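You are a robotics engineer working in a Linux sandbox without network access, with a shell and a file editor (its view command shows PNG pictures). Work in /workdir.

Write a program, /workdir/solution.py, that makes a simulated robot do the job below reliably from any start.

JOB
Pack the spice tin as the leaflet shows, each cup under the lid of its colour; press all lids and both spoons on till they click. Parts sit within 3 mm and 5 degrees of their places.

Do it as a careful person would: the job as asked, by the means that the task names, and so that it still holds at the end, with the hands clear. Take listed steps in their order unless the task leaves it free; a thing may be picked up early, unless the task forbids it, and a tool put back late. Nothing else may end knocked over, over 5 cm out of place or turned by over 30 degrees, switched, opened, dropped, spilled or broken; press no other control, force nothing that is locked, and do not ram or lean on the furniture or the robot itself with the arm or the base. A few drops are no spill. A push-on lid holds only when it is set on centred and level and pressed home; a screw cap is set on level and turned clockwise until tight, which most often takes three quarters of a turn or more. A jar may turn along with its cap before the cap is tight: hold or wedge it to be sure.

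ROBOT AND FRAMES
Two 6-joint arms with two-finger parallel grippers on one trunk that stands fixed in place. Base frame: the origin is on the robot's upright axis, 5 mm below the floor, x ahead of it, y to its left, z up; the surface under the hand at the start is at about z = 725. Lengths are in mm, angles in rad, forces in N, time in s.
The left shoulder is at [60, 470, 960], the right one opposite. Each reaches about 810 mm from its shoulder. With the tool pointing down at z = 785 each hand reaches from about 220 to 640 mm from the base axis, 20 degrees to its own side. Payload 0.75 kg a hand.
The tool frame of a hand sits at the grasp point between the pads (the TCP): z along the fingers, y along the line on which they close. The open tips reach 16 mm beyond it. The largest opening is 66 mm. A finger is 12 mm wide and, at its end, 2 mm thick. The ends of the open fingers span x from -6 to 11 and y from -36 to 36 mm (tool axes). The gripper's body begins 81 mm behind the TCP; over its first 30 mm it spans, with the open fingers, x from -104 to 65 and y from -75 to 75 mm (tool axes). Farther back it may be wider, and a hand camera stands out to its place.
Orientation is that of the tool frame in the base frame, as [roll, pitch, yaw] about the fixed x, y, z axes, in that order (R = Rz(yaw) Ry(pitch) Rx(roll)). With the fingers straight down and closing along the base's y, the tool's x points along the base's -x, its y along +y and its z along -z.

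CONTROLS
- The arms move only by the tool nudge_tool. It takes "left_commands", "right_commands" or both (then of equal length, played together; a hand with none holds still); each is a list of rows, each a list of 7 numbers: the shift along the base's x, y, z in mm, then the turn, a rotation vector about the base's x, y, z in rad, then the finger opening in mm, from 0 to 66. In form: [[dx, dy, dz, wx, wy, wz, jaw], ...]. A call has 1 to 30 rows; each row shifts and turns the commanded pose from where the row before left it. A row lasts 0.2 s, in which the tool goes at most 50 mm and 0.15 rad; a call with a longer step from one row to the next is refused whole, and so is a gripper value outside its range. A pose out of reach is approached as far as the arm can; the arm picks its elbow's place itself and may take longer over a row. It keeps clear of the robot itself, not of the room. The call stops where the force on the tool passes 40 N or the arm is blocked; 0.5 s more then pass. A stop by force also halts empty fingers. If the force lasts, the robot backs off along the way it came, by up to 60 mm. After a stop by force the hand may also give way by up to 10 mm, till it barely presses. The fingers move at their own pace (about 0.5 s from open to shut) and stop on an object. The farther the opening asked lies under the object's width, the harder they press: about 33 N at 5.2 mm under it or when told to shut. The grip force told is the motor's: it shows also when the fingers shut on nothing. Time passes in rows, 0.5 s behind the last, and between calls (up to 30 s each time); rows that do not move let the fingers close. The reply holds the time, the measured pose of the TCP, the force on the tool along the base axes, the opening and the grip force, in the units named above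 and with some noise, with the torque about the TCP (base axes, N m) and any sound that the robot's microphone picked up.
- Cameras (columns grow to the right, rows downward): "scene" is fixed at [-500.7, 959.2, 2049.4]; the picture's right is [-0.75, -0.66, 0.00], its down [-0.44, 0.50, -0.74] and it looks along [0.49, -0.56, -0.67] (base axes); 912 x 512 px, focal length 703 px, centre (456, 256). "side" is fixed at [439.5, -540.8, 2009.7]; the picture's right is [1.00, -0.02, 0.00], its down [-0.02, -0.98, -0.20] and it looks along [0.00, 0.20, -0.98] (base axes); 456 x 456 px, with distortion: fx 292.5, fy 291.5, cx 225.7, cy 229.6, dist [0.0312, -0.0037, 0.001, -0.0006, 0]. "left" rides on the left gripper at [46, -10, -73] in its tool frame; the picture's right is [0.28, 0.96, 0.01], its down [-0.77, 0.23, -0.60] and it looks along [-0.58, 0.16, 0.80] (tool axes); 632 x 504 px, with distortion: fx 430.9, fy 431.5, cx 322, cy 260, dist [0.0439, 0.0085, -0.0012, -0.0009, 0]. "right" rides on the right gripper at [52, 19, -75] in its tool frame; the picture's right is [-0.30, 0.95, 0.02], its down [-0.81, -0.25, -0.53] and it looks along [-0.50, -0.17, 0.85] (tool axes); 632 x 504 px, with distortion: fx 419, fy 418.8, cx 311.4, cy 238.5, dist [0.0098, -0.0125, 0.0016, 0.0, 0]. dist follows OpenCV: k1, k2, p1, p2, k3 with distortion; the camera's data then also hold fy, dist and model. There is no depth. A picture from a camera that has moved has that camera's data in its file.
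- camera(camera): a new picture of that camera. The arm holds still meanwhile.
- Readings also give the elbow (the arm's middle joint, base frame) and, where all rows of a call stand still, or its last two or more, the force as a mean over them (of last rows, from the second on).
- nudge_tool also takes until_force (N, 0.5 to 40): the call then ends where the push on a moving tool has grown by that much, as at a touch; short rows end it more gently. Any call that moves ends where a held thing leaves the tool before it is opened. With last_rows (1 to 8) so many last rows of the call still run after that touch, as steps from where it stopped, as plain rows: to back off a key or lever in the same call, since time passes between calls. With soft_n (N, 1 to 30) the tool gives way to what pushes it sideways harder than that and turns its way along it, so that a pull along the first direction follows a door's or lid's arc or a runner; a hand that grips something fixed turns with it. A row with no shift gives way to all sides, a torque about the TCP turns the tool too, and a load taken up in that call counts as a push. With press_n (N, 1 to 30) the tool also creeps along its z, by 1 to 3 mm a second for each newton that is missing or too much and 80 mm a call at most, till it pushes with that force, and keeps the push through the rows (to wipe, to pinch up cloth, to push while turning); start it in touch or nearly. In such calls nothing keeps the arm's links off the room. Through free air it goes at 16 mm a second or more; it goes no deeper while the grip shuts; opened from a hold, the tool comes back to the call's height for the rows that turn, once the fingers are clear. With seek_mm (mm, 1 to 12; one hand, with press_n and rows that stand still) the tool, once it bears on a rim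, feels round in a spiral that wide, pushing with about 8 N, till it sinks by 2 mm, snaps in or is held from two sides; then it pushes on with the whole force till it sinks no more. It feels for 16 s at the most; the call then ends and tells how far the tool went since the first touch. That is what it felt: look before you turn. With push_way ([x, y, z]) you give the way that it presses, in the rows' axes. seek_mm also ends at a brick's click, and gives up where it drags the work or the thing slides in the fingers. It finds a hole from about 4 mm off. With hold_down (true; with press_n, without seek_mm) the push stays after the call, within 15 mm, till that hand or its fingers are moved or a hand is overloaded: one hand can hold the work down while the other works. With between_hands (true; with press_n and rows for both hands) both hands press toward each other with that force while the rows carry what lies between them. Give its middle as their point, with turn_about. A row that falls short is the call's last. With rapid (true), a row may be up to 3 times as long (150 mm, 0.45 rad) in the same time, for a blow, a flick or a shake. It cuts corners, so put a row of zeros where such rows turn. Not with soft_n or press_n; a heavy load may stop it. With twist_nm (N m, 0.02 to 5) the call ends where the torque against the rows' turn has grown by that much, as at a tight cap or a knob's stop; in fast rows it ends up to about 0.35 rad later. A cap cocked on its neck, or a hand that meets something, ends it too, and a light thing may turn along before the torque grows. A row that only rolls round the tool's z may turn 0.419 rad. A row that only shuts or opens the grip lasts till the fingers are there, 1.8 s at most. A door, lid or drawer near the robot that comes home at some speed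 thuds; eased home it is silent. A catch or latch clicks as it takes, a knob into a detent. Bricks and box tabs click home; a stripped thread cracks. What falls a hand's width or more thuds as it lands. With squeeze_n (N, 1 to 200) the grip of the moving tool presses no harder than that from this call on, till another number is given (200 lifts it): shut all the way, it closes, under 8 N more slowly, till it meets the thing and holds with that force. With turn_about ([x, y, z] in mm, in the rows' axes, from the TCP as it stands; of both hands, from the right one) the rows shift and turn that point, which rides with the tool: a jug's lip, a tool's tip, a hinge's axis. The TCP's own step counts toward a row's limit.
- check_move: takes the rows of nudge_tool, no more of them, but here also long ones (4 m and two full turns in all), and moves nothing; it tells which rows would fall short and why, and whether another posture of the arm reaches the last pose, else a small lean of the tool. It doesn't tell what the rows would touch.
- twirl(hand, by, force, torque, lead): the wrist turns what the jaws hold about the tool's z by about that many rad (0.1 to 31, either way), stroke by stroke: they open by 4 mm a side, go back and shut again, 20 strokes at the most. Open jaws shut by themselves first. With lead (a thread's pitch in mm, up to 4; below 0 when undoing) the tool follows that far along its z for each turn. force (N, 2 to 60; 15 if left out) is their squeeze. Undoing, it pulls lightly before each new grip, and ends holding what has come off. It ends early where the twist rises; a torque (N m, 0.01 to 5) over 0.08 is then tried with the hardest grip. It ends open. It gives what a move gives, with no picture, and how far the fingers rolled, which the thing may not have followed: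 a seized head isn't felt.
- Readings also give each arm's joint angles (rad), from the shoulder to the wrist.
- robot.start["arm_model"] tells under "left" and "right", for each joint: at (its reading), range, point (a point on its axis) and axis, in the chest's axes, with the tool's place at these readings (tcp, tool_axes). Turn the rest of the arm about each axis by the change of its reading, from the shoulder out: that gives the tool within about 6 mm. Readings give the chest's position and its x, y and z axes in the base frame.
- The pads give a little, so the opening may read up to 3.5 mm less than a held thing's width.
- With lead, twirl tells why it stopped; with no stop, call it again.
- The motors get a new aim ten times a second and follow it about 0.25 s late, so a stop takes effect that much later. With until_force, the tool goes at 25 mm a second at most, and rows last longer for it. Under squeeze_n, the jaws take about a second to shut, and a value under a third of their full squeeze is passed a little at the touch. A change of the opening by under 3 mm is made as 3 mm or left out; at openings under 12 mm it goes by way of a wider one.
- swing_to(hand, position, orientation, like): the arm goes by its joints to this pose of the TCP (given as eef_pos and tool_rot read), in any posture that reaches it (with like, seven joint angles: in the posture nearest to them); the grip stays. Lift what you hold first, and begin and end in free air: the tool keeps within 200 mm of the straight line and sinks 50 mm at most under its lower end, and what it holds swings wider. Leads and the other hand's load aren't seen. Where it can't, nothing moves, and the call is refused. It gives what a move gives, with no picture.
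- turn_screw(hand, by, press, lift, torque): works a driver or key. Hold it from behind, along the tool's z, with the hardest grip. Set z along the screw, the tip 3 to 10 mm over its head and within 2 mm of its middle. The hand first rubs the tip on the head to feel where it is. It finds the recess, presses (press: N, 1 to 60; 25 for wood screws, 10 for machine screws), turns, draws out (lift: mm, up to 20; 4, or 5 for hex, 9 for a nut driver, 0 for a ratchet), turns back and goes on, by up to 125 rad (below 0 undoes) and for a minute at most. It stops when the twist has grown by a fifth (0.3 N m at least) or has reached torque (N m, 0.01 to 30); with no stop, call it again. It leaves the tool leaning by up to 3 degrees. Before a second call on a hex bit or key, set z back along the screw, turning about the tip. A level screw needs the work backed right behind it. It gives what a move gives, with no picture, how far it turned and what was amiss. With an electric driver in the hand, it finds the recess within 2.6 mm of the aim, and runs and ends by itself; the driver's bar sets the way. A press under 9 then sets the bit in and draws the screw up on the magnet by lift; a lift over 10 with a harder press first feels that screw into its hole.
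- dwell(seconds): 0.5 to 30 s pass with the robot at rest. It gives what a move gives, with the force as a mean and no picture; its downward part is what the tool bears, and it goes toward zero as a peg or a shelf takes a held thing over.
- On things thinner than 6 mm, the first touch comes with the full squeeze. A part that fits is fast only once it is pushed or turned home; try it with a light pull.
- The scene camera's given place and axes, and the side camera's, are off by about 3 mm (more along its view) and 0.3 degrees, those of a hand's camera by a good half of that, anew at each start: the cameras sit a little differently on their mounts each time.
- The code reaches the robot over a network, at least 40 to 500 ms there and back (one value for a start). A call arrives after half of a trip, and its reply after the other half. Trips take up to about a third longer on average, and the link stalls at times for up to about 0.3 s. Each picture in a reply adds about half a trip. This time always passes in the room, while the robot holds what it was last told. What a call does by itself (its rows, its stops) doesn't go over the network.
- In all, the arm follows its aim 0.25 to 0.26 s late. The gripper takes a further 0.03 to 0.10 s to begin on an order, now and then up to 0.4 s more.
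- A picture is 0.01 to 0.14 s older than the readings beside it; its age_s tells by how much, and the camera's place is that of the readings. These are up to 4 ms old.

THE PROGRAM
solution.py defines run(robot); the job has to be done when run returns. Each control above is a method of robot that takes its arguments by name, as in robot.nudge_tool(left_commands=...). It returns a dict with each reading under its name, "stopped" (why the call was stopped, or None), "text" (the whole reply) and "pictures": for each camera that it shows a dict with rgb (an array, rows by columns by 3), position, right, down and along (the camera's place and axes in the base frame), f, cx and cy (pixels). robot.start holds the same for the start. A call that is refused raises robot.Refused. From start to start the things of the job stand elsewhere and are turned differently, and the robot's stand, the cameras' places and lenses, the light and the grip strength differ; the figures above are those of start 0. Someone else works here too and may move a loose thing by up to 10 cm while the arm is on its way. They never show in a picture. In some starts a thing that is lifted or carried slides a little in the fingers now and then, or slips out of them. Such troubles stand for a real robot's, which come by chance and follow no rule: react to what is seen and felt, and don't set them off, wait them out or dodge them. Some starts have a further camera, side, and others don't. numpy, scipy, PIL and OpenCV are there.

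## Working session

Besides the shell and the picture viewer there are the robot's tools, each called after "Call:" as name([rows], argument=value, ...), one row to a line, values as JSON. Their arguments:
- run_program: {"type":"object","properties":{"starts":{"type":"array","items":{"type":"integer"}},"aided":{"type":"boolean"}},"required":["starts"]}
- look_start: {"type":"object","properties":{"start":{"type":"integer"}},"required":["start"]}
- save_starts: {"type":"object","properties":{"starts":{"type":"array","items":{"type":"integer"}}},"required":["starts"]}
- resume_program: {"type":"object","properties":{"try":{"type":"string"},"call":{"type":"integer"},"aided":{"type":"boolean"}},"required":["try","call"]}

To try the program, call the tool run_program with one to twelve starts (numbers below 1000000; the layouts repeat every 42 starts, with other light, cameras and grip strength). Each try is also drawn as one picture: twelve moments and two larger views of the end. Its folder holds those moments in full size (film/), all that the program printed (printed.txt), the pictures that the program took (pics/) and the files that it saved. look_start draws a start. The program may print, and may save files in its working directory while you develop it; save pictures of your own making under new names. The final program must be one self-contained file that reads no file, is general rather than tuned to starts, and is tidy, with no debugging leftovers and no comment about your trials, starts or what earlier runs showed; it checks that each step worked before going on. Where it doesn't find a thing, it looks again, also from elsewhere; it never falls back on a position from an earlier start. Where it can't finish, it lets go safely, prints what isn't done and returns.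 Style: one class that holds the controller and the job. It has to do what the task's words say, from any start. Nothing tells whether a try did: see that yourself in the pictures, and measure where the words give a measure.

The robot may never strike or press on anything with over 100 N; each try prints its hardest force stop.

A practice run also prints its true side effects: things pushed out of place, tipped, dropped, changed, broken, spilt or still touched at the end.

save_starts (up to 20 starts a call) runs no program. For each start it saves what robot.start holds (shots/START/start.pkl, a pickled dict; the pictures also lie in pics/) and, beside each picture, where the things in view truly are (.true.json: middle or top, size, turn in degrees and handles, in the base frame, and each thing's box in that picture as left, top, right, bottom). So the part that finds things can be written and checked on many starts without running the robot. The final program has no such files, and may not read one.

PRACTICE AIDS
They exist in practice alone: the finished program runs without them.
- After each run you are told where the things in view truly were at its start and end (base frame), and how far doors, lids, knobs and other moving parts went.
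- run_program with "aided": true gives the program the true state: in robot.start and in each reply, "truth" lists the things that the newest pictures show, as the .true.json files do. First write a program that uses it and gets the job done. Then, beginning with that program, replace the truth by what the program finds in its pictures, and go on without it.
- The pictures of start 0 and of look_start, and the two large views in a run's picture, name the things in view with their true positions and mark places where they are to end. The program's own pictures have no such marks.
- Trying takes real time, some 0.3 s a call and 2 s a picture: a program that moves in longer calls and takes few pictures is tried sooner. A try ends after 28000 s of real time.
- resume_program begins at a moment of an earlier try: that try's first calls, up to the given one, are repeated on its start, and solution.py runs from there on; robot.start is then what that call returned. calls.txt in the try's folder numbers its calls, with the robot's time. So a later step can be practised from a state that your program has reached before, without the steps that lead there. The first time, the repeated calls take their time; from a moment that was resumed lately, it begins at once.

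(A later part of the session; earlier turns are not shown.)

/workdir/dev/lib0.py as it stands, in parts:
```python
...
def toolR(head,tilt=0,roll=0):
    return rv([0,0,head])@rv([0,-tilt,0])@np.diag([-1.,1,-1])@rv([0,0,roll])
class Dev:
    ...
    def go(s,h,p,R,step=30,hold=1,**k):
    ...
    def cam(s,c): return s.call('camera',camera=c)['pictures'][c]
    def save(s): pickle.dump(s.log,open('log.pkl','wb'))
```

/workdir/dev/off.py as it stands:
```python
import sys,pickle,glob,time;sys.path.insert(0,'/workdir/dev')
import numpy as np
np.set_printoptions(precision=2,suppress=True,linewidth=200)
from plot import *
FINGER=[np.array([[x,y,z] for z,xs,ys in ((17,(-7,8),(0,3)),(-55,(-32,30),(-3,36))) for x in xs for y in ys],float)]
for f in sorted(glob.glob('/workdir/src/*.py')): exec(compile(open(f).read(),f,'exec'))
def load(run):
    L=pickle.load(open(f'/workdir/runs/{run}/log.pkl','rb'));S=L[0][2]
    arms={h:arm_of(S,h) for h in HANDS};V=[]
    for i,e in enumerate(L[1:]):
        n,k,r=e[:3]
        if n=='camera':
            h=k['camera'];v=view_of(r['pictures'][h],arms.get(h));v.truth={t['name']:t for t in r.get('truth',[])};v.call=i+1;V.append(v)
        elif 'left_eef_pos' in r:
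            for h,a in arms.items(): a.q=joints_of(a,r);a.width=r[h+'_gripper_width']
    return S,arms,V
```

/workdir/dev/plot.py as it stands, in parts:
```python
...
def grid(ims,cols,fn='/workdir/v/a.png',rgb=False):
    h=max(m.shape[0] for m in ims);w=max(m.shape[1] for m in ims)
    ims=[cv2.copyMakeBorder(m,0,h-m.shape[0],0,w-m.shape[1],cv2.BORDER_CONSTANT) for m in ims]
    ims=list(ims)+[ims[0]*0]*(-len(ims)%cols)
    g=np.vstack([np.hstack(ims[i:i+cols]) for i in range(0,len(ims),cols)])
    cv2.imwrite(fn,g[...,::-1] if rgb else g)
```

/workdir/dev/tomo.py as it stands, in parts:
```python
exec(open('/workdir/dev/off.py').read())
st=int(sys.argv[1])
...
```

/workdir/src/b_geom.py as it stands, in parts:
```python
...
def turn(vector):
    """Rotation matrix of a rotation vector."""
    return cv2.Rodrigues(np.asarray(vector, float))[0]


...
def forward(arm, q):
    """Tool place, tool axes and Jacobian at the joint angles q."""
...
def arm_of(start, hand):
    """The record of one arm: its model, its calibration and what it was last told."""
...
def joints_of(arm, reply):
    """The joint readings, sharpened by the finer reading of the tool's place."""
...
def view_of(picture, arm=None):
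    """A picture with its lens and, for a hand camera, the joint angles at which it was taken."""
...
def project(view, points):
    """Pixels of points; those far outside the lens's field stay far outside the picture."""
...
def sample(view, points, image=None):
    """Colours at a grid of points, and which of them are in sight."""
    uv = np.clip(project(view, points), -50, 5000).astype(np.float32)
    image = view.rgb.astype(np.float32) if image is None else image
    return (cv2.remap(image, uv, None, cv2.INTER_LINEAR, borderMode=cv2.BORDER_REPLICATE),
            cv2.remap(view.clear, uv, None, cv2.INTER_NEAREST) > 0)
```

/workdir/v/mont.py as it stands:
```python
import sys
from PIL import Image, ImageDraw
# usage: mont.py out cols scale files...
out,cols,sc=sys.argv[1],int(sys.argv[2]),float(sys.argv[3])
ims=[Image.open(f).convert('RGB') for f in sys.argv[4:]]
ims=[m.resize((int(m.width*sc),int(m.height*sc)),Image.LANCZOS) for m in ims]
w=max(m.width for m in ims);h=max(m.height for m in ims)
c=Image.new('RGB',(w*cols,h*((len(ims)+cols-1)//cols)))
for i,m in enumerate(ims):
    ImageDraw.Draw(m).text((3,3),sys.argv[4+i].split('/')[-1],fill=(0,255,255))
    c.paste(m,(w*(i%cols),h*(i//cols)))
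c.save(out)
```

View /workdir/v/a.png

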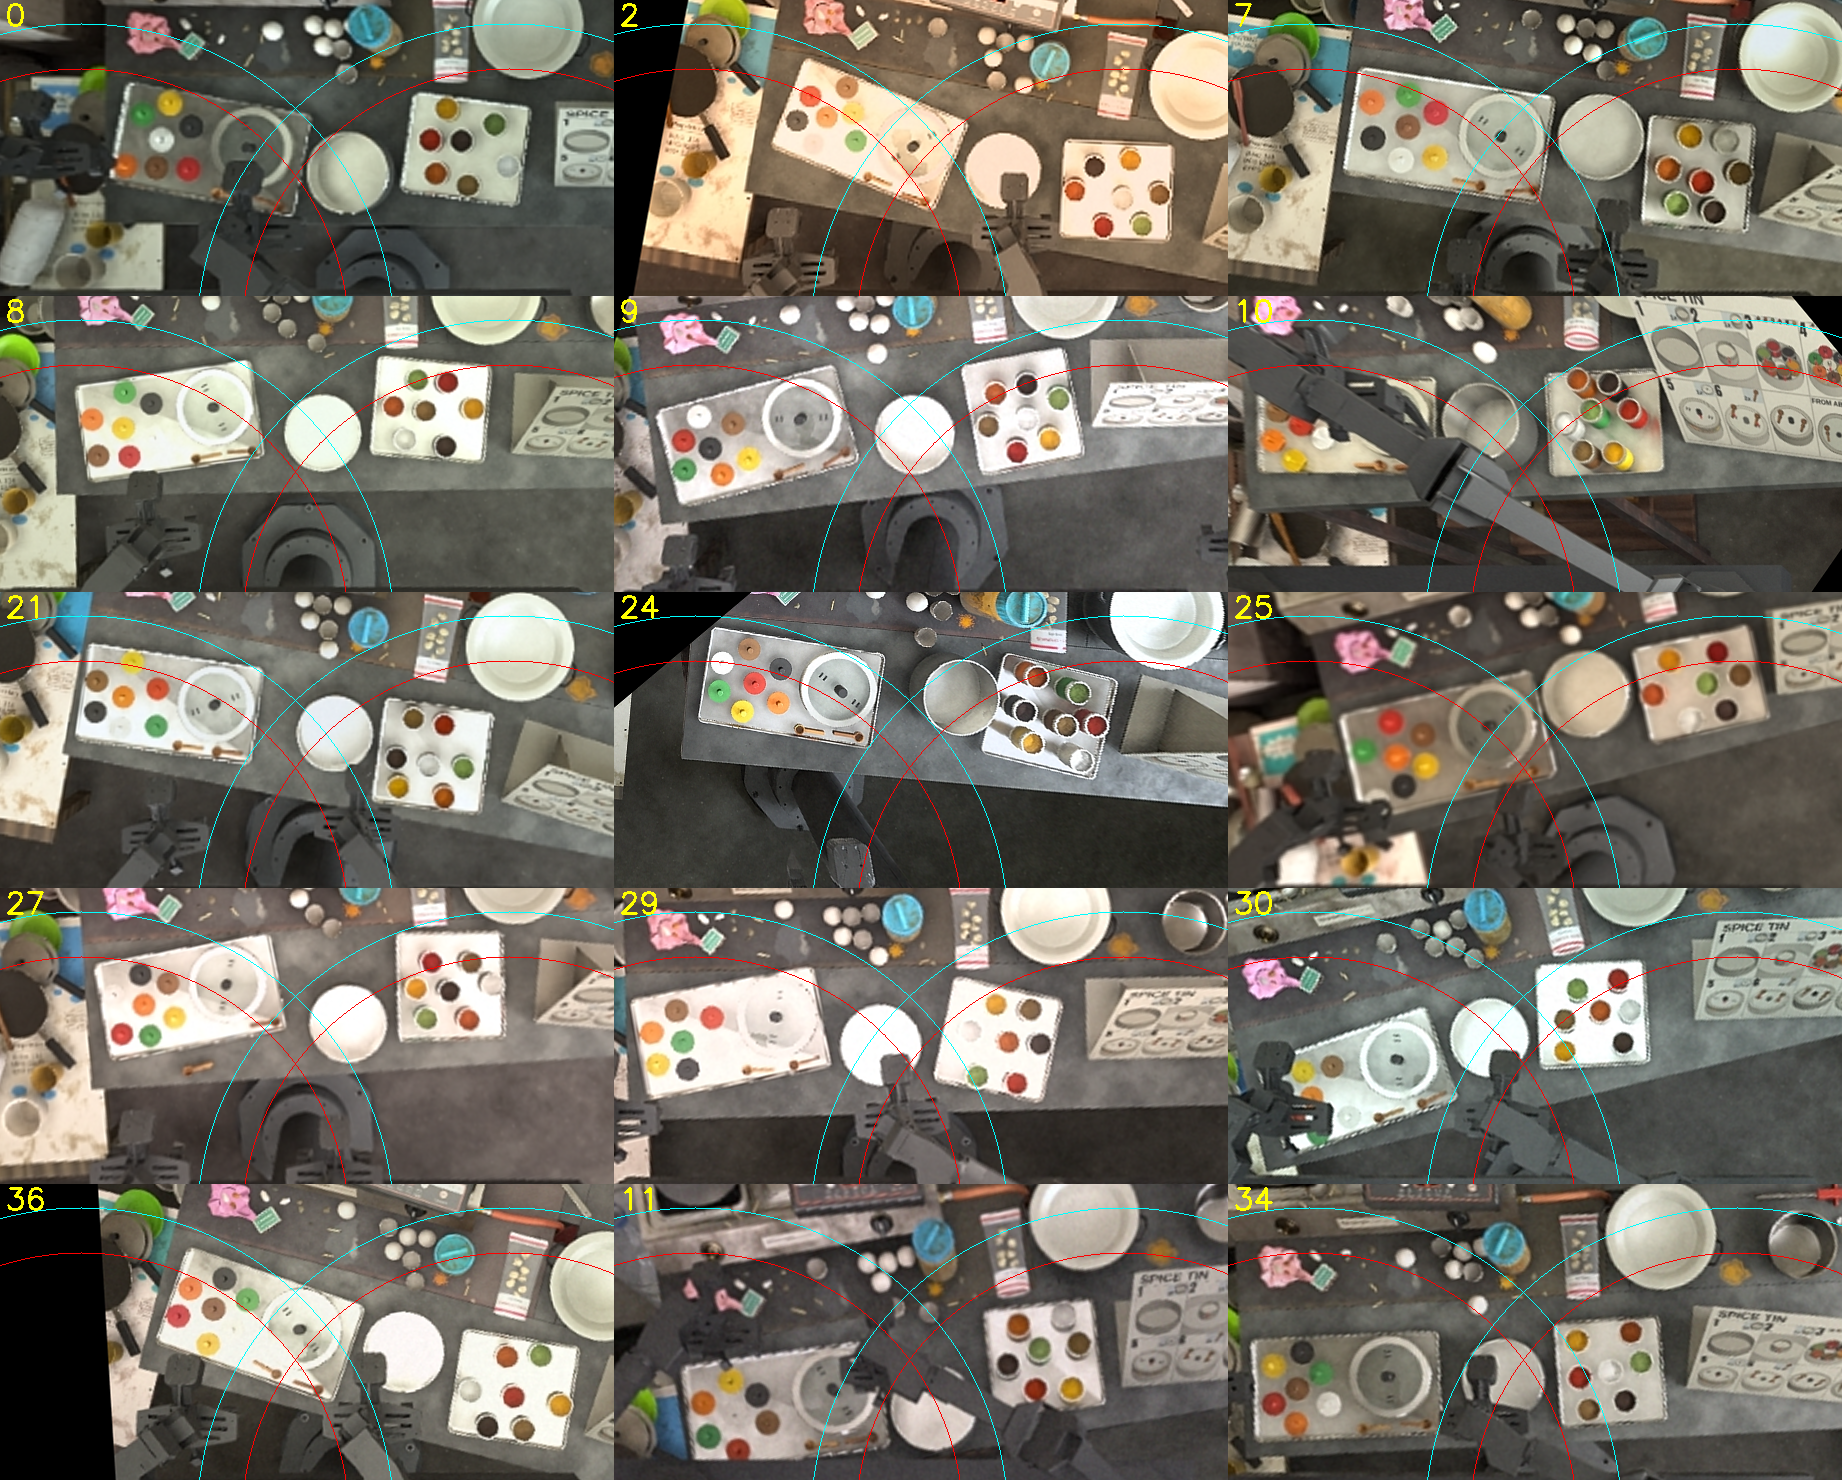

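```bash
cd /workdir && python - <<'EOF'
import json
for i in (0,42,5,47,24,66):
    t=json.load(open(f'/workdir/shots/{i}/pics/000_scene.true.json'))['things']
    print(i,[(x['centre'],x['size'][0],x['yaw']) for x in (t[0],t[1],t[2],t[8],t[-1])])
EOF
```

```text
0 [([425.0, -130.0, 754.0], 173.0, 1.0), ([438.0, -470.0, 747.0], 54.0, -66.0), ([562.0, -338.0, 747.0], 54.0, -172.0), ([498.0, 296.0, 739.0], 53.0, 113.0), ([479.0, 94.0, 747.0], 182.0, -168.0)]
42 [([425.0, -130.0, 754.0], 173.0, 1.0), ([438.0, -470.0, 747.0], 54.0, -66.0), ([562.0, -338.0, 747.0], 54.0, -172.0), ([498.0, 296.0, 739.0], 53.0, 113.0), ([479.0, 94.0, 747.0], 182.0, -168.0)]
5 [([438.0, 24.0, 738.0], 161.0, -93.0), ([473.0, -275.0, 732.0], 50.0, 171.0), ([342.0, -227.0, 732.0], 50.0, 164.0), ([452.0, 446.0, 723.0], 50.0, -55.0), ([438.0, 258.0, 731.0], 169.0, 58.0)]
47 [([438.0, 24.0, 738.0], 161.0, -93.0), ([473.0, -275.0, 732.0], 50.0, 171.0), ([342.0, -227.0, 732.0], 50.0, 164.0), ([452.0, 446.0, 723.0], 50.0, -55.0), ([438.0, 258.0, 731.0], 169.0, 58.0)]
24 [([583.0, -83.0, 747.0], 161.0, -75.0), ([439.0, -353.0, 740.0], 50.0, 172.0), ([477.0, -247.0, 740.0], 50.0, 134.0), ([642.0, 414.0, 732.0], 50.0, -99.0), ([585.0, 159.0, 740.0], 169.0, 50.0)]
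66 [([583.0, -83.0, 747.0], 161.0, -75.0), ([439.0, -353.0, 740.0], 50.0, 172.0), ([477.0, -247.0, 740.0], 50.0, 134.0), ([643.0, 413.0, 732.0], 50.0, -99.0), ([585.0, 159.0, 740.0], 169.0, 50.0)]
```

```bash
cd /workdir && cat dev/lib0.py > solution.py && cat >> solution.py <<'EOF'
def look_at(d,h,eye,target,roll=0):
    pic=d.log[0][2]['pictures'][h];K=d.K[h]
    c=K.R0.T@(np.array(pic['position'])-K.p0)
    return c
def run(robot):
    d=Dev(robot)
    # leaflet
    d.go('right',[380,-450,1100],toolR(-0.5,0.3));d.go('right',[300,-560,1000],toolR(-0.7,0.75));d.cam('right')
    d.go('right',[280,-600,960],toolR(-0.6,0.9));d.cam('right')
    d.go('right',[380,-450,1100],toolR(-0.5,0.3))
    # left camera looks level along -y at the right fingers
    d.go('left',[330,200,1080],toolR(-0.9,0.8));d.go('left',[330,-40,1060],toolR(-1.57,1.3))
    d.go('right',[330,-200,1000],toolR(0.8,0))
    for hd in (-0.8,0,0.8,1.57,2.4,3.14):
        d.go('right',[330,-190,930],toolR(hd,0));d.cam('left')
    d.jaw['right']=0
    d.go('right',[330,-190,930],toolR(1.57,0),hold=6);d.cam('left');d.cam('right')
    for j in (12,24,40,54,66):
        d.jaw['right']=j;d.go('right',[330,-190,930],toolR(1.57,0),hold=4);d.cam('right');print(j,d.r['right_gripper_width'])
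    d.save()
EOF
```

```text
(no output)
```

Call:
run_program(starts=[0], aided=true)

```text
start 0: the program ran to its end; ended at 47 s after 34 calls; force stops 0; side effects: none; picture: runs/009_start0/film.png
truly, at the start (base frame, mm): round spice tin middle [425.0, -130.0, 754.0], turned 1.0 degrees; salt cup middle [438.0, -470.0, 747.0], turned -66.0 degrees; turmeric cup middle [562.0, -338.0, 747.0], turned -172.0 degrees; mustard cup middle [493.0, -369.0, 747.0], turned -179.0 degrees; chilli cup middle [495.0, -303.0, 747.0], turned 42.0 degrees; cardamom cup middle [529.0, -441.0, 747.0], turned 22.0 degrees; masala cup middle [423.0, -315.0, 747.0], turned -122.0 degrees; cumin cup middle [397.0, -383.0, 747.0], turned 148.0 degrees; white cup lid middle [498.0, 296.0, 739.0], turned 113.0 degrees; yellow cup lid middle [579.0, 277.0, 739.0], turned -145.0 degrees; black cup lid middle [527.0, 230.0, 739.0], turned -134.0 degrees; red cup lid middle [433.0, 237.0, 739.0], turned 148.0 degrees; green cup lid middle [554.0, 338.0, 739.0], turned -153.0 degrees; orange cup lid middle [441.0, 376.0, 739.0], turned -38.0 degrees; brown cup lid middle [437.0, 307.0, 739.0], turned 89.0 degrees; glass tin lid middle [479.0, 94.0, 747.0], turned -168.0 degrees
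truly, at the end (base frame, mm): round spice tin middle [425.0, -130.0, 754.0], turned 1.0 degrees; salt cup middle [438.0, -470.0, 747.0], turned -66.0 degrees; turmeric cup middle [562.0, -338.0, 747.0], turned -172.0 degrees; mustard cup middle [493.0, -369.0, 747.0], turned -179.0 degrees; chilli cup middle [495.0, -303.0, 747.0], turned 42.0 degrees; cardamom cup middle [529.0, -441.0, 747.0], turned 22.0 degrees; masala cup middle [423.0, -315.0, 747.0], turned -122.0 degrees; cumin cup middle [397.0, -383.0, 747.0], turned 148.0 degrees; white cup lid middle [498.0, 296.0, 739.0], turned 113.0 degrees; yellow cup lid middle [579.0, 277.0, 739.0], turned -145.0 degrees; black cup lid middle [527.0, 230.0, 739.0], turned -134.0 degrees; red cup lid middle [433.0, 237.0, 739.0], turned 148.0 degrees; green cup lid middle [554.0, 338.0, 739.0], turned -153.0 degrees; orange cup lid middle [441.0, 376.0, 739.0], turned -38.0 degrees; brown cup lid middle [437.0, 307.0, 739.0], turned 89.0 degrees; glass tin lid middle [479.0, 94.0, 747.0], turned -168.0 degrees
12 12.1
24 24.2
40 40.2
54 53.8
66 65.9
```

```bash
cd /workdir && python v/mont.py v/a.png 3 1 $(ls runs/009_start0/pics/*.png | grep -v 000_ | head -9)
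```

```text
(no output)
```

View /workdir/v/a.png

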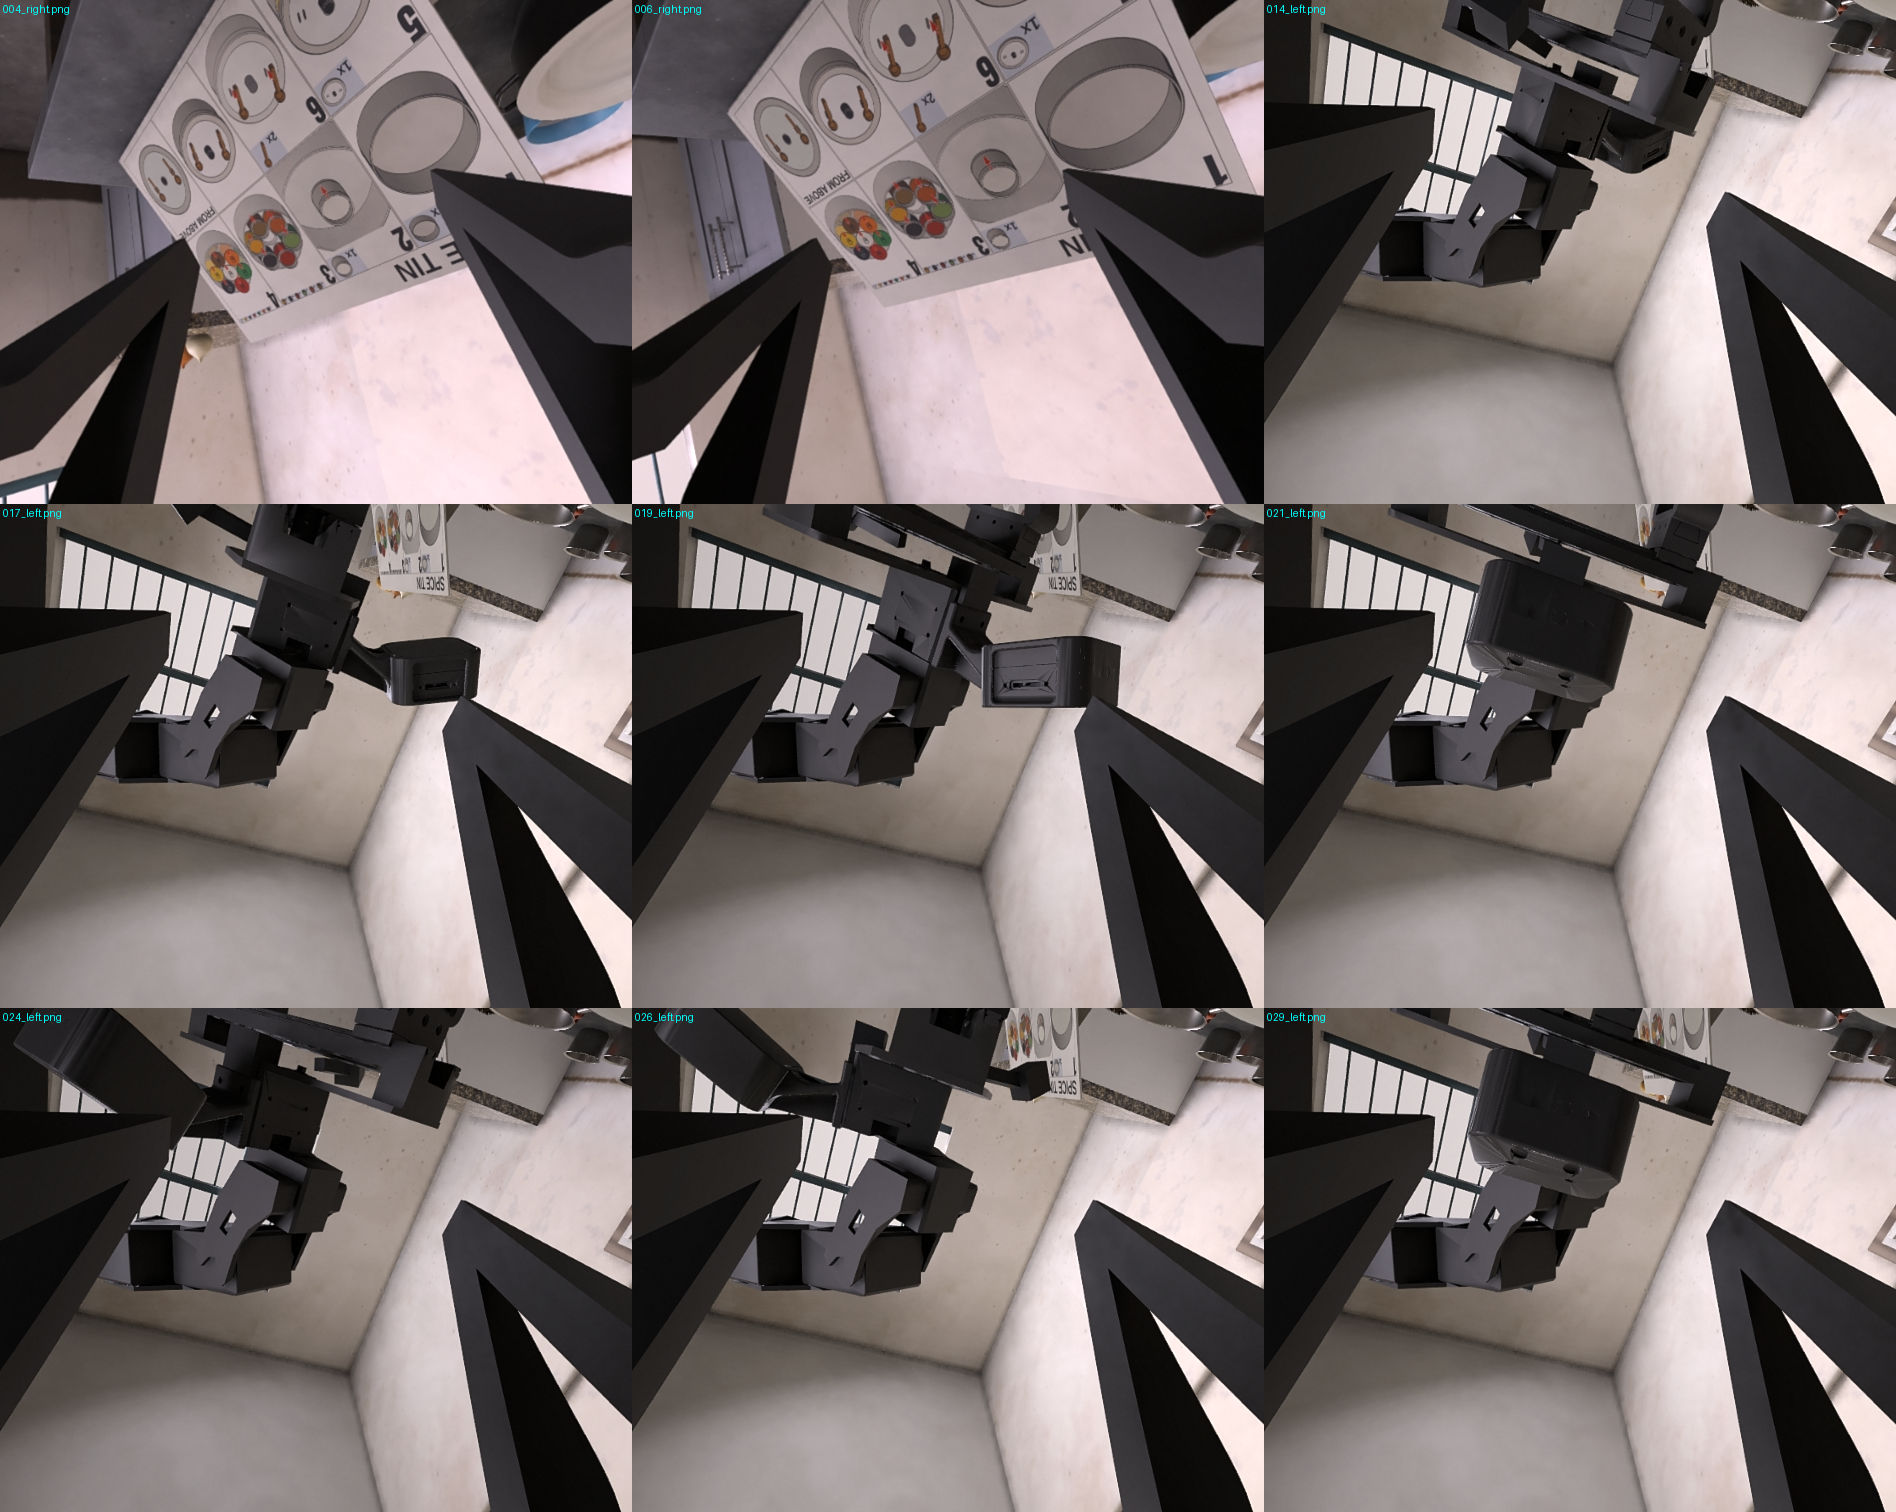

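```bash
cd /workdir && cat dev/lib0.py > solution.py && cat >> solution.py <<'EOF'
def run(robot):
    d=Dev(robot)
    d.go('right',[330,-220,1060],toolR(0.8,0))
    d.go('left',[330,200,1080],toolR(-0.9,0.8));d.go('left',[330,-30,1030],toolR(-1.57,1.15))
    for hd in (0,0.8,1.57,2.4,3.14):
        d.go('right',[330,-190,1010],toolR(hd,0));d.cam('left')
    d.jaw['right']=0
    for hd in (1.57,0.5,-0.5,-1.57):
        d.go('right',[330,-190,1010],toolR(hd,0),hold=3);d.cam('left')
    d.jaw['right']=66
    d.go('right',[330,-190,1010],toolR(hd,0),hold=5);d.cam('left')
    d.go('left',[330,-90,1000],toolR(-1.57,1.15))
    for hd in (-1.57,0,1.57):
        d.go('right',[330,-190,1010],toolR(hd,0));d.cam('left')
    d.save()
EOF
```

```text
(no output)
```

Call:
run_program(starts=[0], aided=true)

```text
start 0: the program ran to its end; ended at 44 s after 30 calls; force stops 0; side effects: none; picture: runs/010_start0/film.png
truly, at the start (base frame, mm): round spice tin middle [425.0, -130.0, 754.0], turned 1.0 degrees; salt cup middle [438.0, -470.0, 747.0], turned -66.0 degrees; turmeric cup middle [562.0, -338.0, 747.0], turned -172.0 degrees; mustard cup middle [493.0, -369.0, 747.0], turned -179.0 degrees; chilli cup middle [495.0, -303.0, 747.0], turned 42.0 degrees; cardamom cup middle [529.0, -441.0, 747.0], turned 22.0 degrees; masala cup middle [423.0, -315.0, 747.0], turned -122.0 degrees; cumin cup middle [397.0, -383.0, 747.0], turned 148.0 degrees; white cup lid middle [498.0, 296.0, 739.0], turned 113.0 degrees; yellow cup lid middle [579.0, 277.0, 739.0], turned -145.0 degrees; black cup lid middle [527.0, 230.0, 739.0], turned -134.0 degrees; red cup lid middle [433.0, 237.0, 739.0], turned 148.0 degrees; green cup lid middle [554.0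, 338.0, 739.0], turned -153.0 degrees; orange cup lid middle [441.0, 376.0, 739.0], turned -38.0 degrees; brown cup lid middle [437.0, 307.0, 739.0], turned 89.0 degrees; glass tin lid middle [479.0, 94.0, 747.0], turned -168.0 degrees
truly, at the end (base frame, mm): round spice tin middle [425.0, -130.0, 754.0], turned 1.0 degrees; salt cup middle [438.0, -470.0, 747.0], turned -66.0 degrees; turmeric cup middle [562.0, -338.0, 747.0], turned -172.0 degrees; mustard cup middle [493.0, -369.0, 747.0], turned -179.0 degrees; chilli cup middle [495.0, -303.0, 747.0], turned 42.0 degrees; cardamom cup middle [529.0, -441.0, 747.0], turned 22.0 degrees; masala cup middle [423.0, -315.0, 747.0], turned -122.0 degrees; cumin cup middle [397.0, -383.0, 747.0], turned 148.0 degrees; white cup lid middle [498.0, 296.0, 739.0], turned 113.0 degrees; yellow cup lid middle [579.0, 277.0, 739.0], turned -145.0 degrees; black cup lid middle [527.0, 230.0, 739.0], turned -134.0 degrees; red cup lid middle [433.0, 237.0, 739.0], turned 148.0 degrees; green cup lid middle [554.0, 338.0, 739.0], turned -153.0 degrees; orange cup lid middle [441.0, 376.0, 739.0], turned -38.0 degrees; brown cup lid middle [437.0, 307.0, 739.0], turned 89.0 degrees; glass tin lid middle [479.0, 94.0, 747.0], turned -168.0 degrees
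```

```bash
cd /workdir && python v/mont.py v/a.png 4 0.78 $(ls $(ls -d runs/* | tail -1)/pics/*.png | grep -v 000_ )
```

```text
(no output)
```

View /workdir/v/a.png

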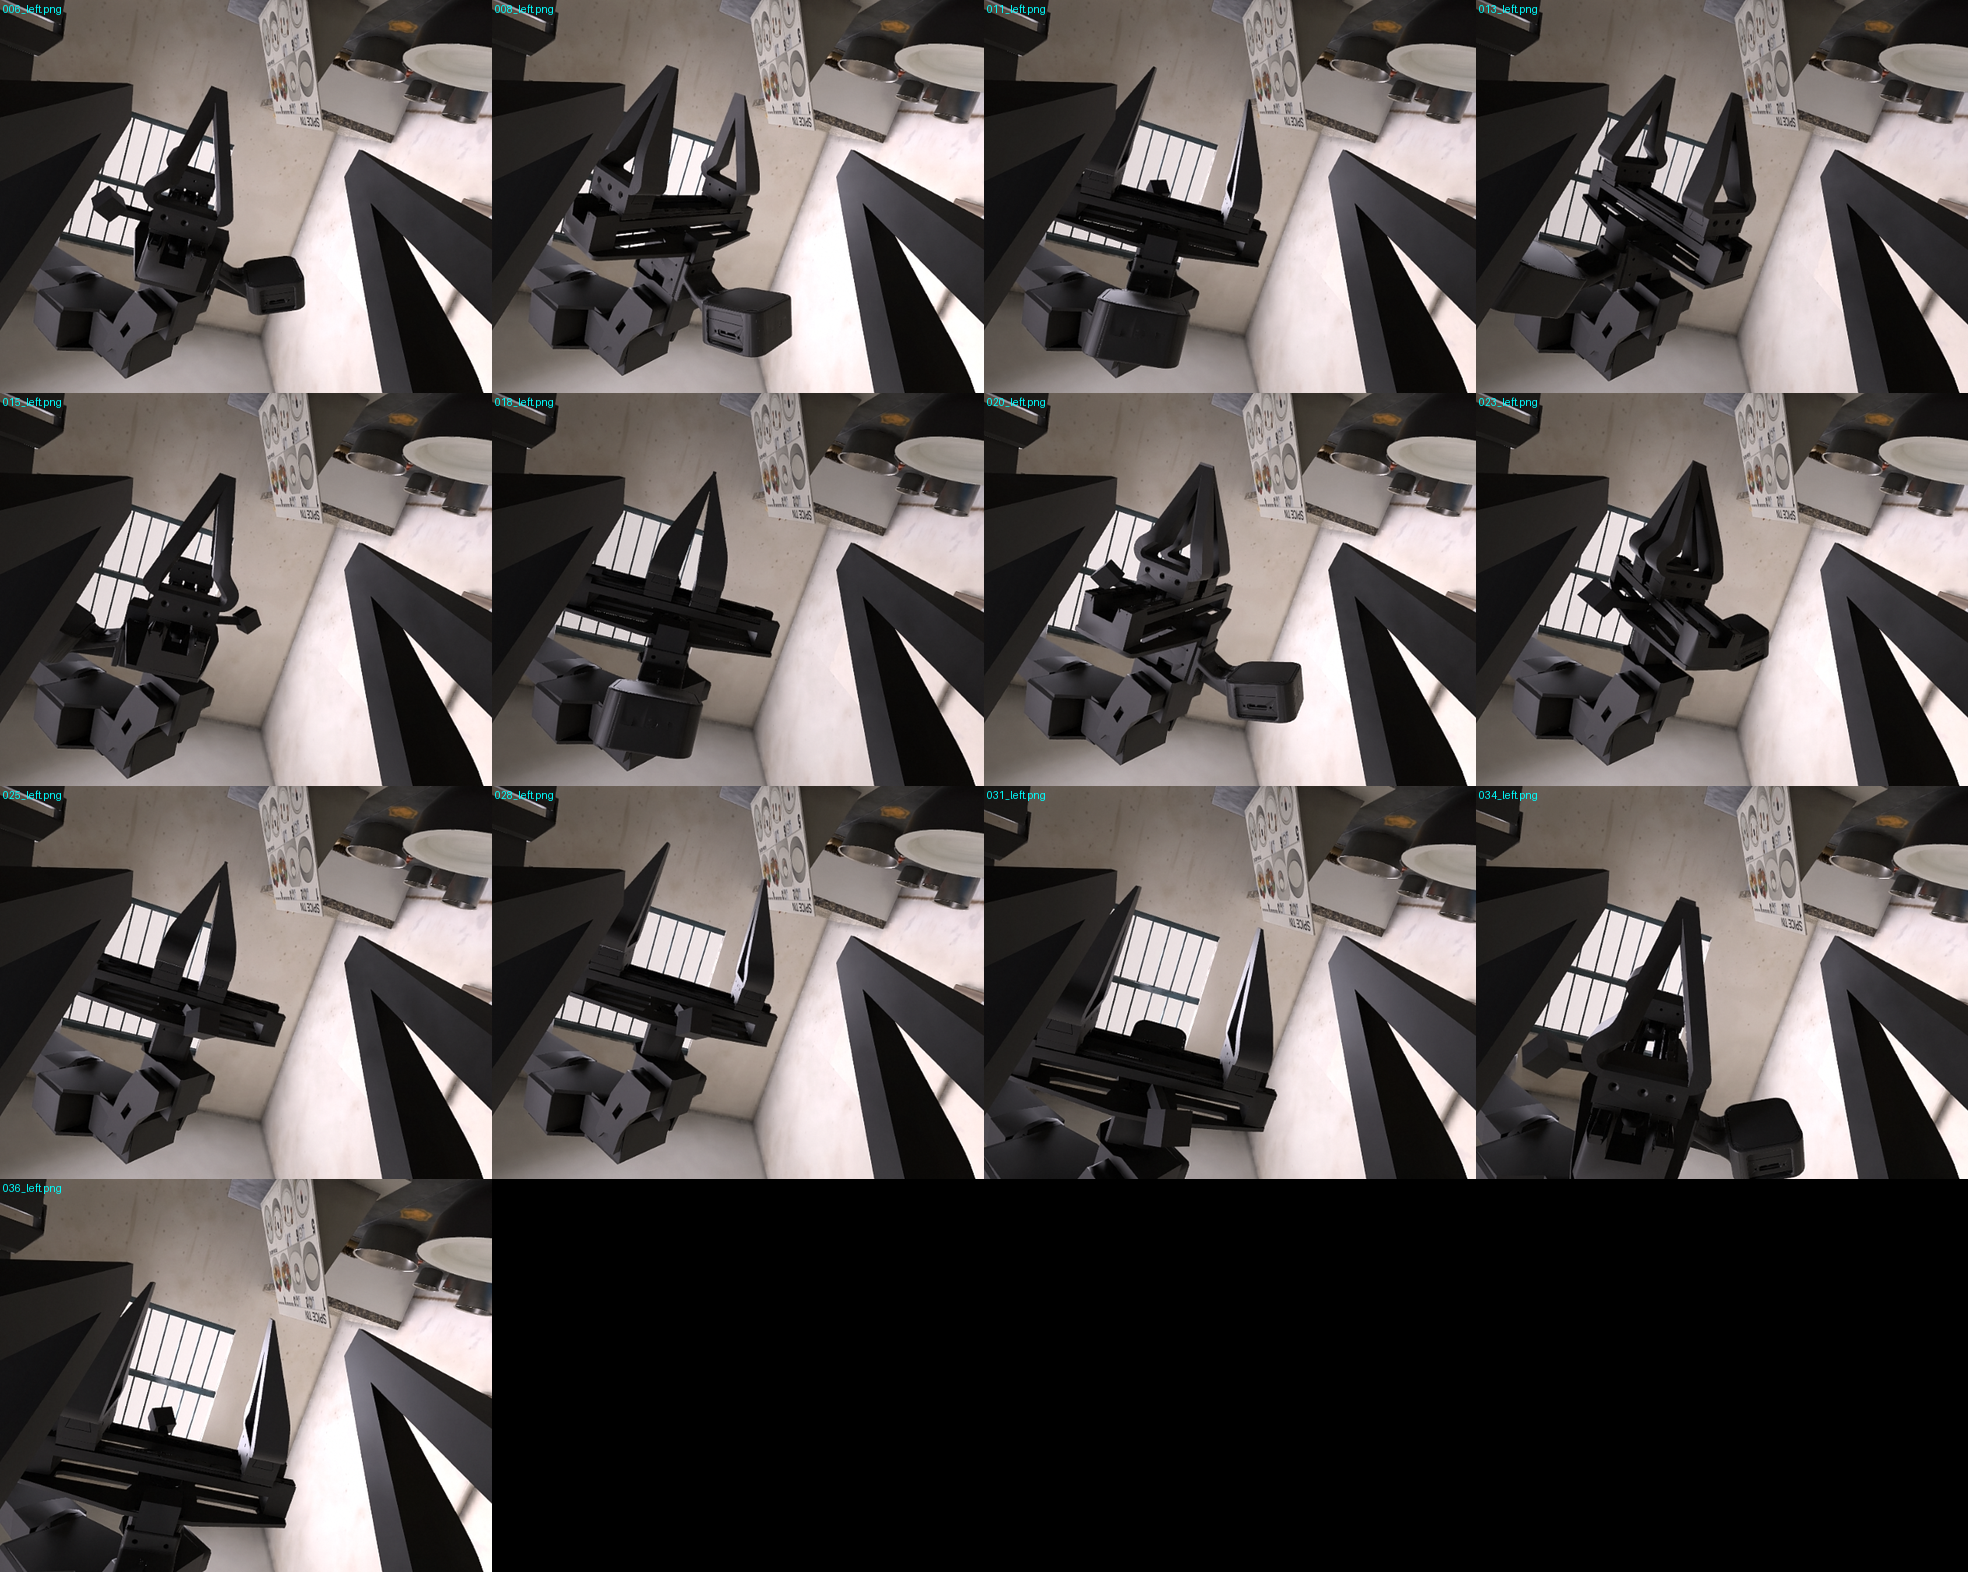

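```bash
cd /workdir && cat > dev/fing.py <<'EOF'
exec(open('/workdir/dev/off.py').read())
L=pickle.load(open('/workdir/runs/010_start0/log.pkl','rb'));S=L[0][2]
arms={h:arm_of(S,h) for h in HANDS};V=[]
errs,pts=pickle.load(open('/workdir/v/cal0.pkl','rb'))
for h,e in zip(HANDS,errs): arms[h].errors=e
print(np.array(errs)*[*[1e3]*6,1,1,1,1e3,1e3,1e3])
for e in L[1:]:
    n,k,r=e[:3]
    if n=='camera':
        v=view_of(r['pictures']['left'],arms['left']);a=arms['right'];v.o=forward(a,a.q+a.errors[:6])[:2];v.w=a.width;V.append(v)
    else:
        for h,a in arms.items(): a.q=joints_of(a,r);a.width=r[h+'_gripper_width']
ims=[];k=6
def rect(v,ax,off):
    u,z=np.meshgrid(np.arange(-70,70,1/k),np.arange(-110,25,1/k))
    P=np.stack([u,u*0+off,z] if ax==0 else [u*0+off,u,z],-1)@v.o[1].T+v.o[0]
    im=(np.clip(sample(v,P)[0]/255,0,1)**.5*255).astype(np.uint8).copy()
    for i in range(-70,70,10): im[::4,(i+70)*k]=(255,0,0) if i else (0,255,0);cv2.putText(im,str(i),((i+70)*k,12),0,.4,(255,255,0))
    for i in range(-110,25,10): im[(i+110)*k,::4]=(255,0,0) if i else (0,255,0);cv2.putText(im,str(i),(0,(i+110)*k),0,.4,(255,255,0))
    return im
grid([rect(V[8],1,2),rect(V[10],1,2),rect(V[0],0,36),rect(V[4],0,-36)],2,rgb=True)
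EOF
python dev/fing.py
```

```text
[[ -4.65  -2.92  -1.19  24.84 -32.76 -22.94   3.11   0.28  -4.55   0.32  -0.29   0.02]
 [ -9.77  -4.69   0.16  16.04 -15.64  38.88  -1.72   0.94  -1.91   2.45   0.27  -0.3 ]]
```

View /workdir/v/a.png

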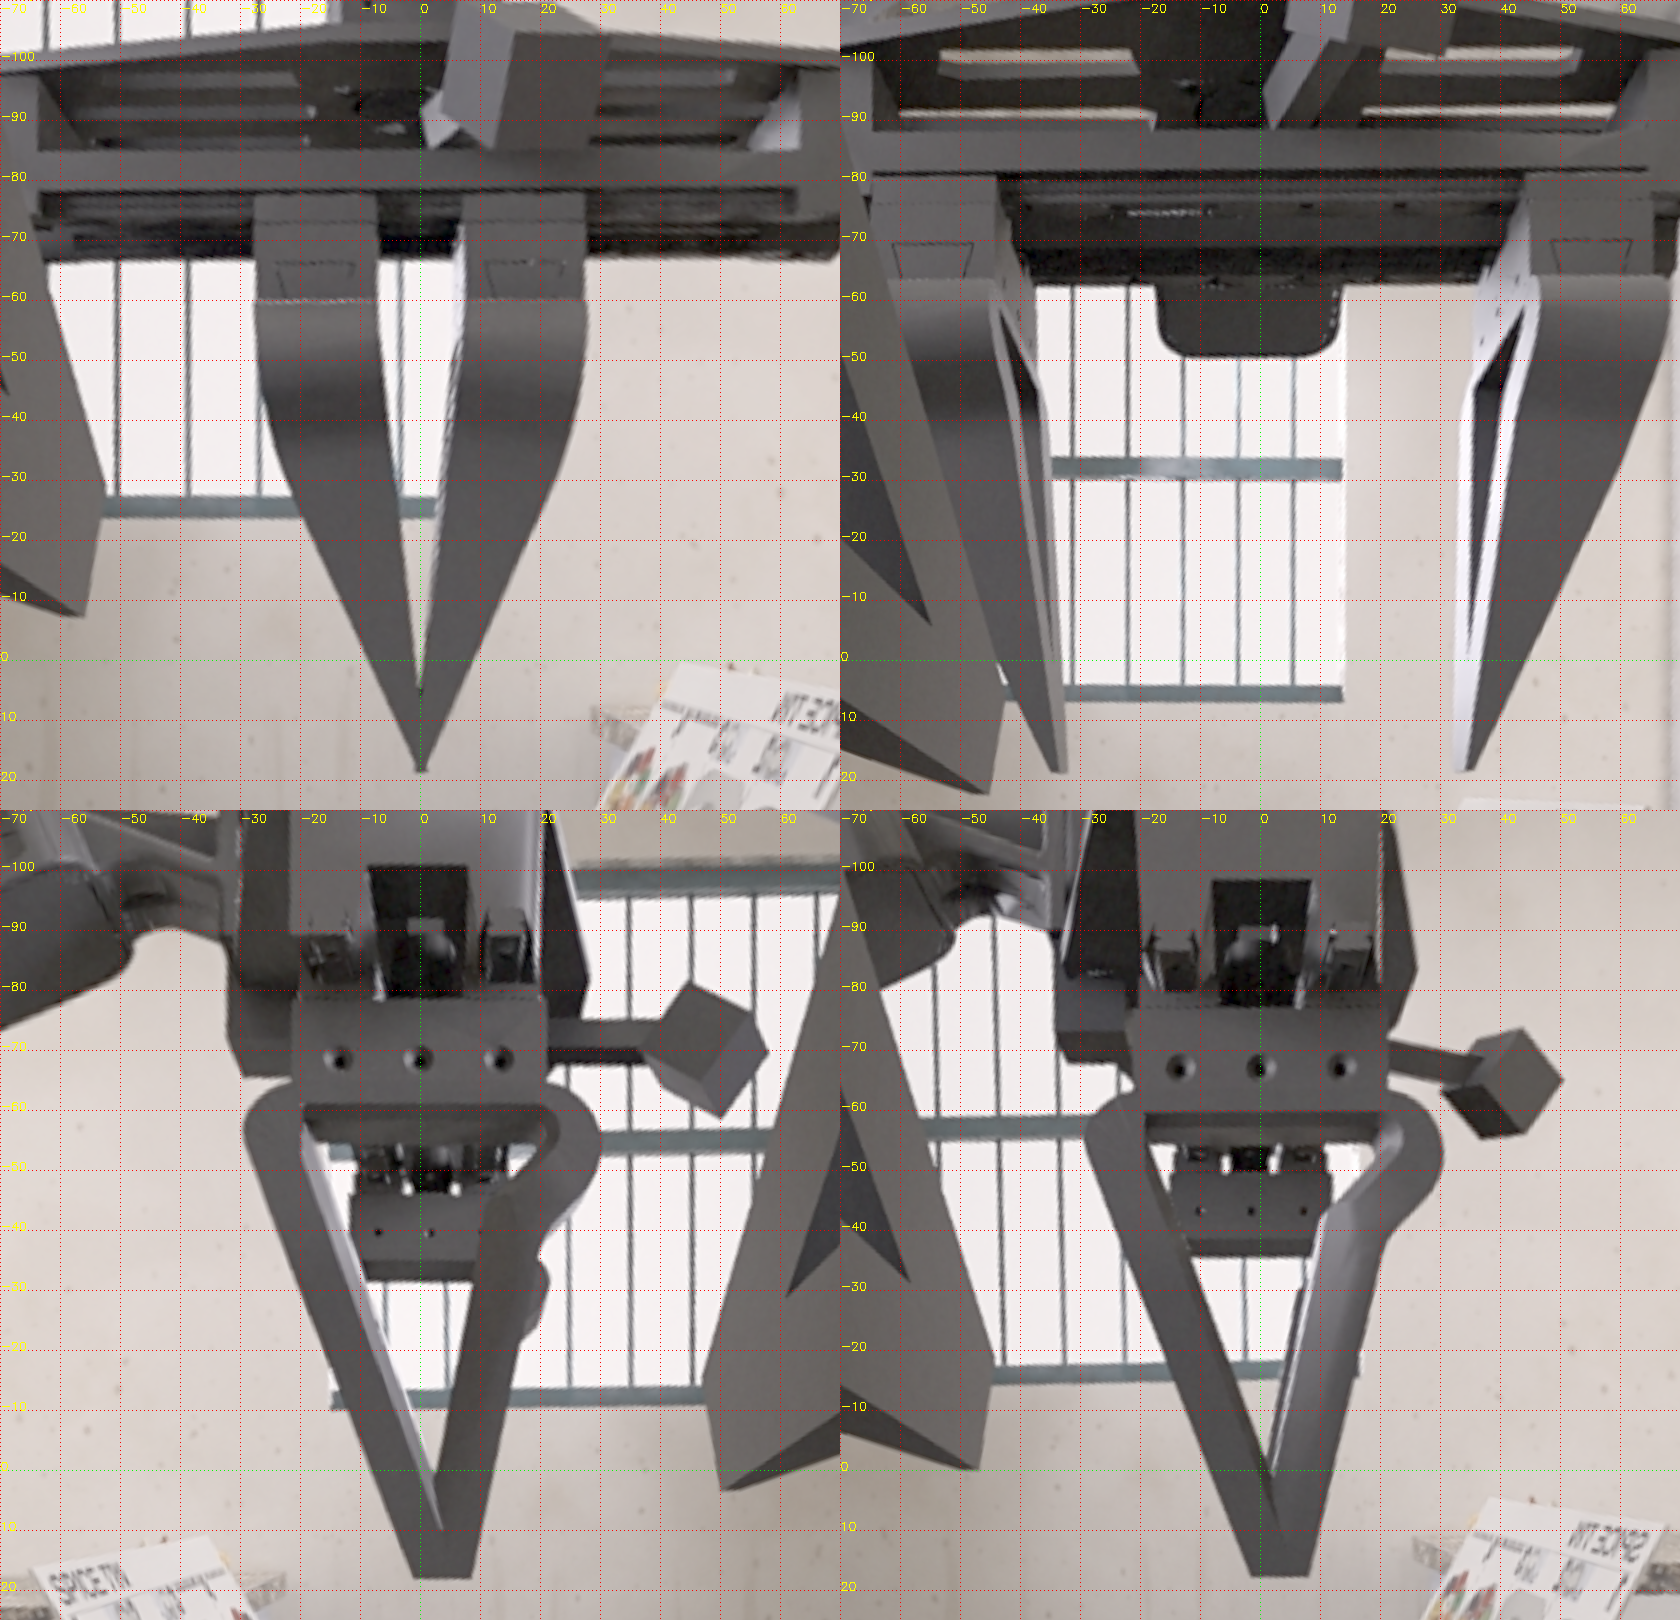

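```bash
cd /workdir && cat > dev/fing2.py <<'EOF'
exec(open('/workdir/dev/off.py').read())
from scipy.optimize import minimize
from scipy.ndimage import map_coordinates
D=[]
for st in (0,5,12):
    S,arms,V=load(f'006_start{st}')
    errs,pts=pickle.load(open(f'/workdir/v/cal{st}.pkl','rb'))
    for h,e in zip(HANDS,errs):
        a=arms[h];a.errors=e;VV=[v for v in V if v.arm is a][:40];E=0
        for v in VV:
            g=v.rgb.astype(np.float32).mean(2);E=E+np.hypot(cv2.Sobel(g,-1,1,0),cv2.Sobel(g,-1,0,1))/8/len(VV)
        w=Record(K=v.K,dist=v.dist,C=a.eye+e[6:9],R=turn(e[9:])@a.eye_axes,E=E,width=np.mean([v.width for v in VV]),e=e,name=(st,h),mean=np.mean([v.rgb for v in VV],0))
        D.append(w)
pickle.dump(D,open('/workdir/v/fing.pkl','wb'))
EOF
python dev/fing2.py; cat > dev/fing3.py <<'EOF'
exec(open('/workdir/dev/off.py').read())
from scipy.optimize import minimize
from scipy.ndimage import map_coordinates
D=pickle.load(open('/workdir/v/fing.pkl','rb'))
def pts(p,w):
    zt,xp,xm,y0,t,si,so,sp,sm=p;si,so,sp,sm=np.array([si,so,sp,sm])/30
    L=np.linspace(0.5,35,30)[:,None];u=np.linspace(.05,.95,25)[:,None]
    P=np.vstack([[xp,y0+t,zt]+L*[sp,so,-1],[xm,y0,zt]+L*[-sm,si,-1],[xp,y0,zt]+L*[sp,si,-1],[xm,y0,zt]+u*[xp-xm,0,0]])+[0,w/2,0]
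    return np.vstack([P,P*[1,-1,1]])
ims=[]
for w in D:
    p=np.array([17.5,8.3,-1.5,0,1.5,3,12.6,6.75,11.1])
    for s in (5,2.5,1.2,.6):
        E=cv2.GaussianBlur(w.E,(0,0),s)
        p=minimize(lambda p:-map_coordinates(E,project(w,pts(p,w.width)).T[::-1],order=1,output=float).mean(),p,method='BFGS',options=dict(eps=.01)).x
    print(w.name,round(w.width,2),p[:5],(p[5:]/30).round(3).tolist(),w.e[6:9],w.C)
    im=cv2.resize(np.clip(w.mean*1.3,0,255).astype(np.uint8),None,fx=1,fy=1)
    for u in project(w,pts(p,w.width)): cv2.circle(im,tuple(np.round(u).astype(int)),1,(255,0,0),-1)
    ims.append(im)
grid(ims,3,rgb=True)
EOF
python dev/fing3.py
```

```text
(0, 'right') 65.9 [19.18  7.41 -3.18  1.01  0.74] [0.089, 0.064, 0.383, 0.336] [ 3.11  0.28 -4.55] [ 54.73  19.84 -78.79]
(0, 'left') 65.9 [14.8   9.22 -1.11 -0.55  0.65] [0.098, 0.073, 0.304, 0.355] [-1.72  0.94 -1.91] [ 44.75  -9.64 -74.23]
(5, 'right') 66.0 [16.28  8.54 -1.76  0.12  0.7 ] [0.083, 0.054, 0.337, 0.327] [-1.46  1.03 -2.06] [ 48.18  11.23 -72.97]
(5, 'left') 66.0 [16.45  8.78 -1.96  0.1   0.59] [0.095, 0.074, 0.356, 0.348] [-0.69  1.1  -0.55] [ 51.19 -13.22 -70.19]
(12, 'right') 66.0 [16.59  8.42 -2.09  0.23  0.73] [0.08, 0.049, 0.382, 0.321] [ 1.48  2.41 -1.75] [ 53.22  13.62 -70.7 ]
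(12, 'left') 66.0 [15.09  8.74 -1.54 -0.15  0.85] [0.094, 0.064, 0.357, 0.347] [-2.18  0.37 -2.14] [ 50.62 -17.27 -76.54]
```

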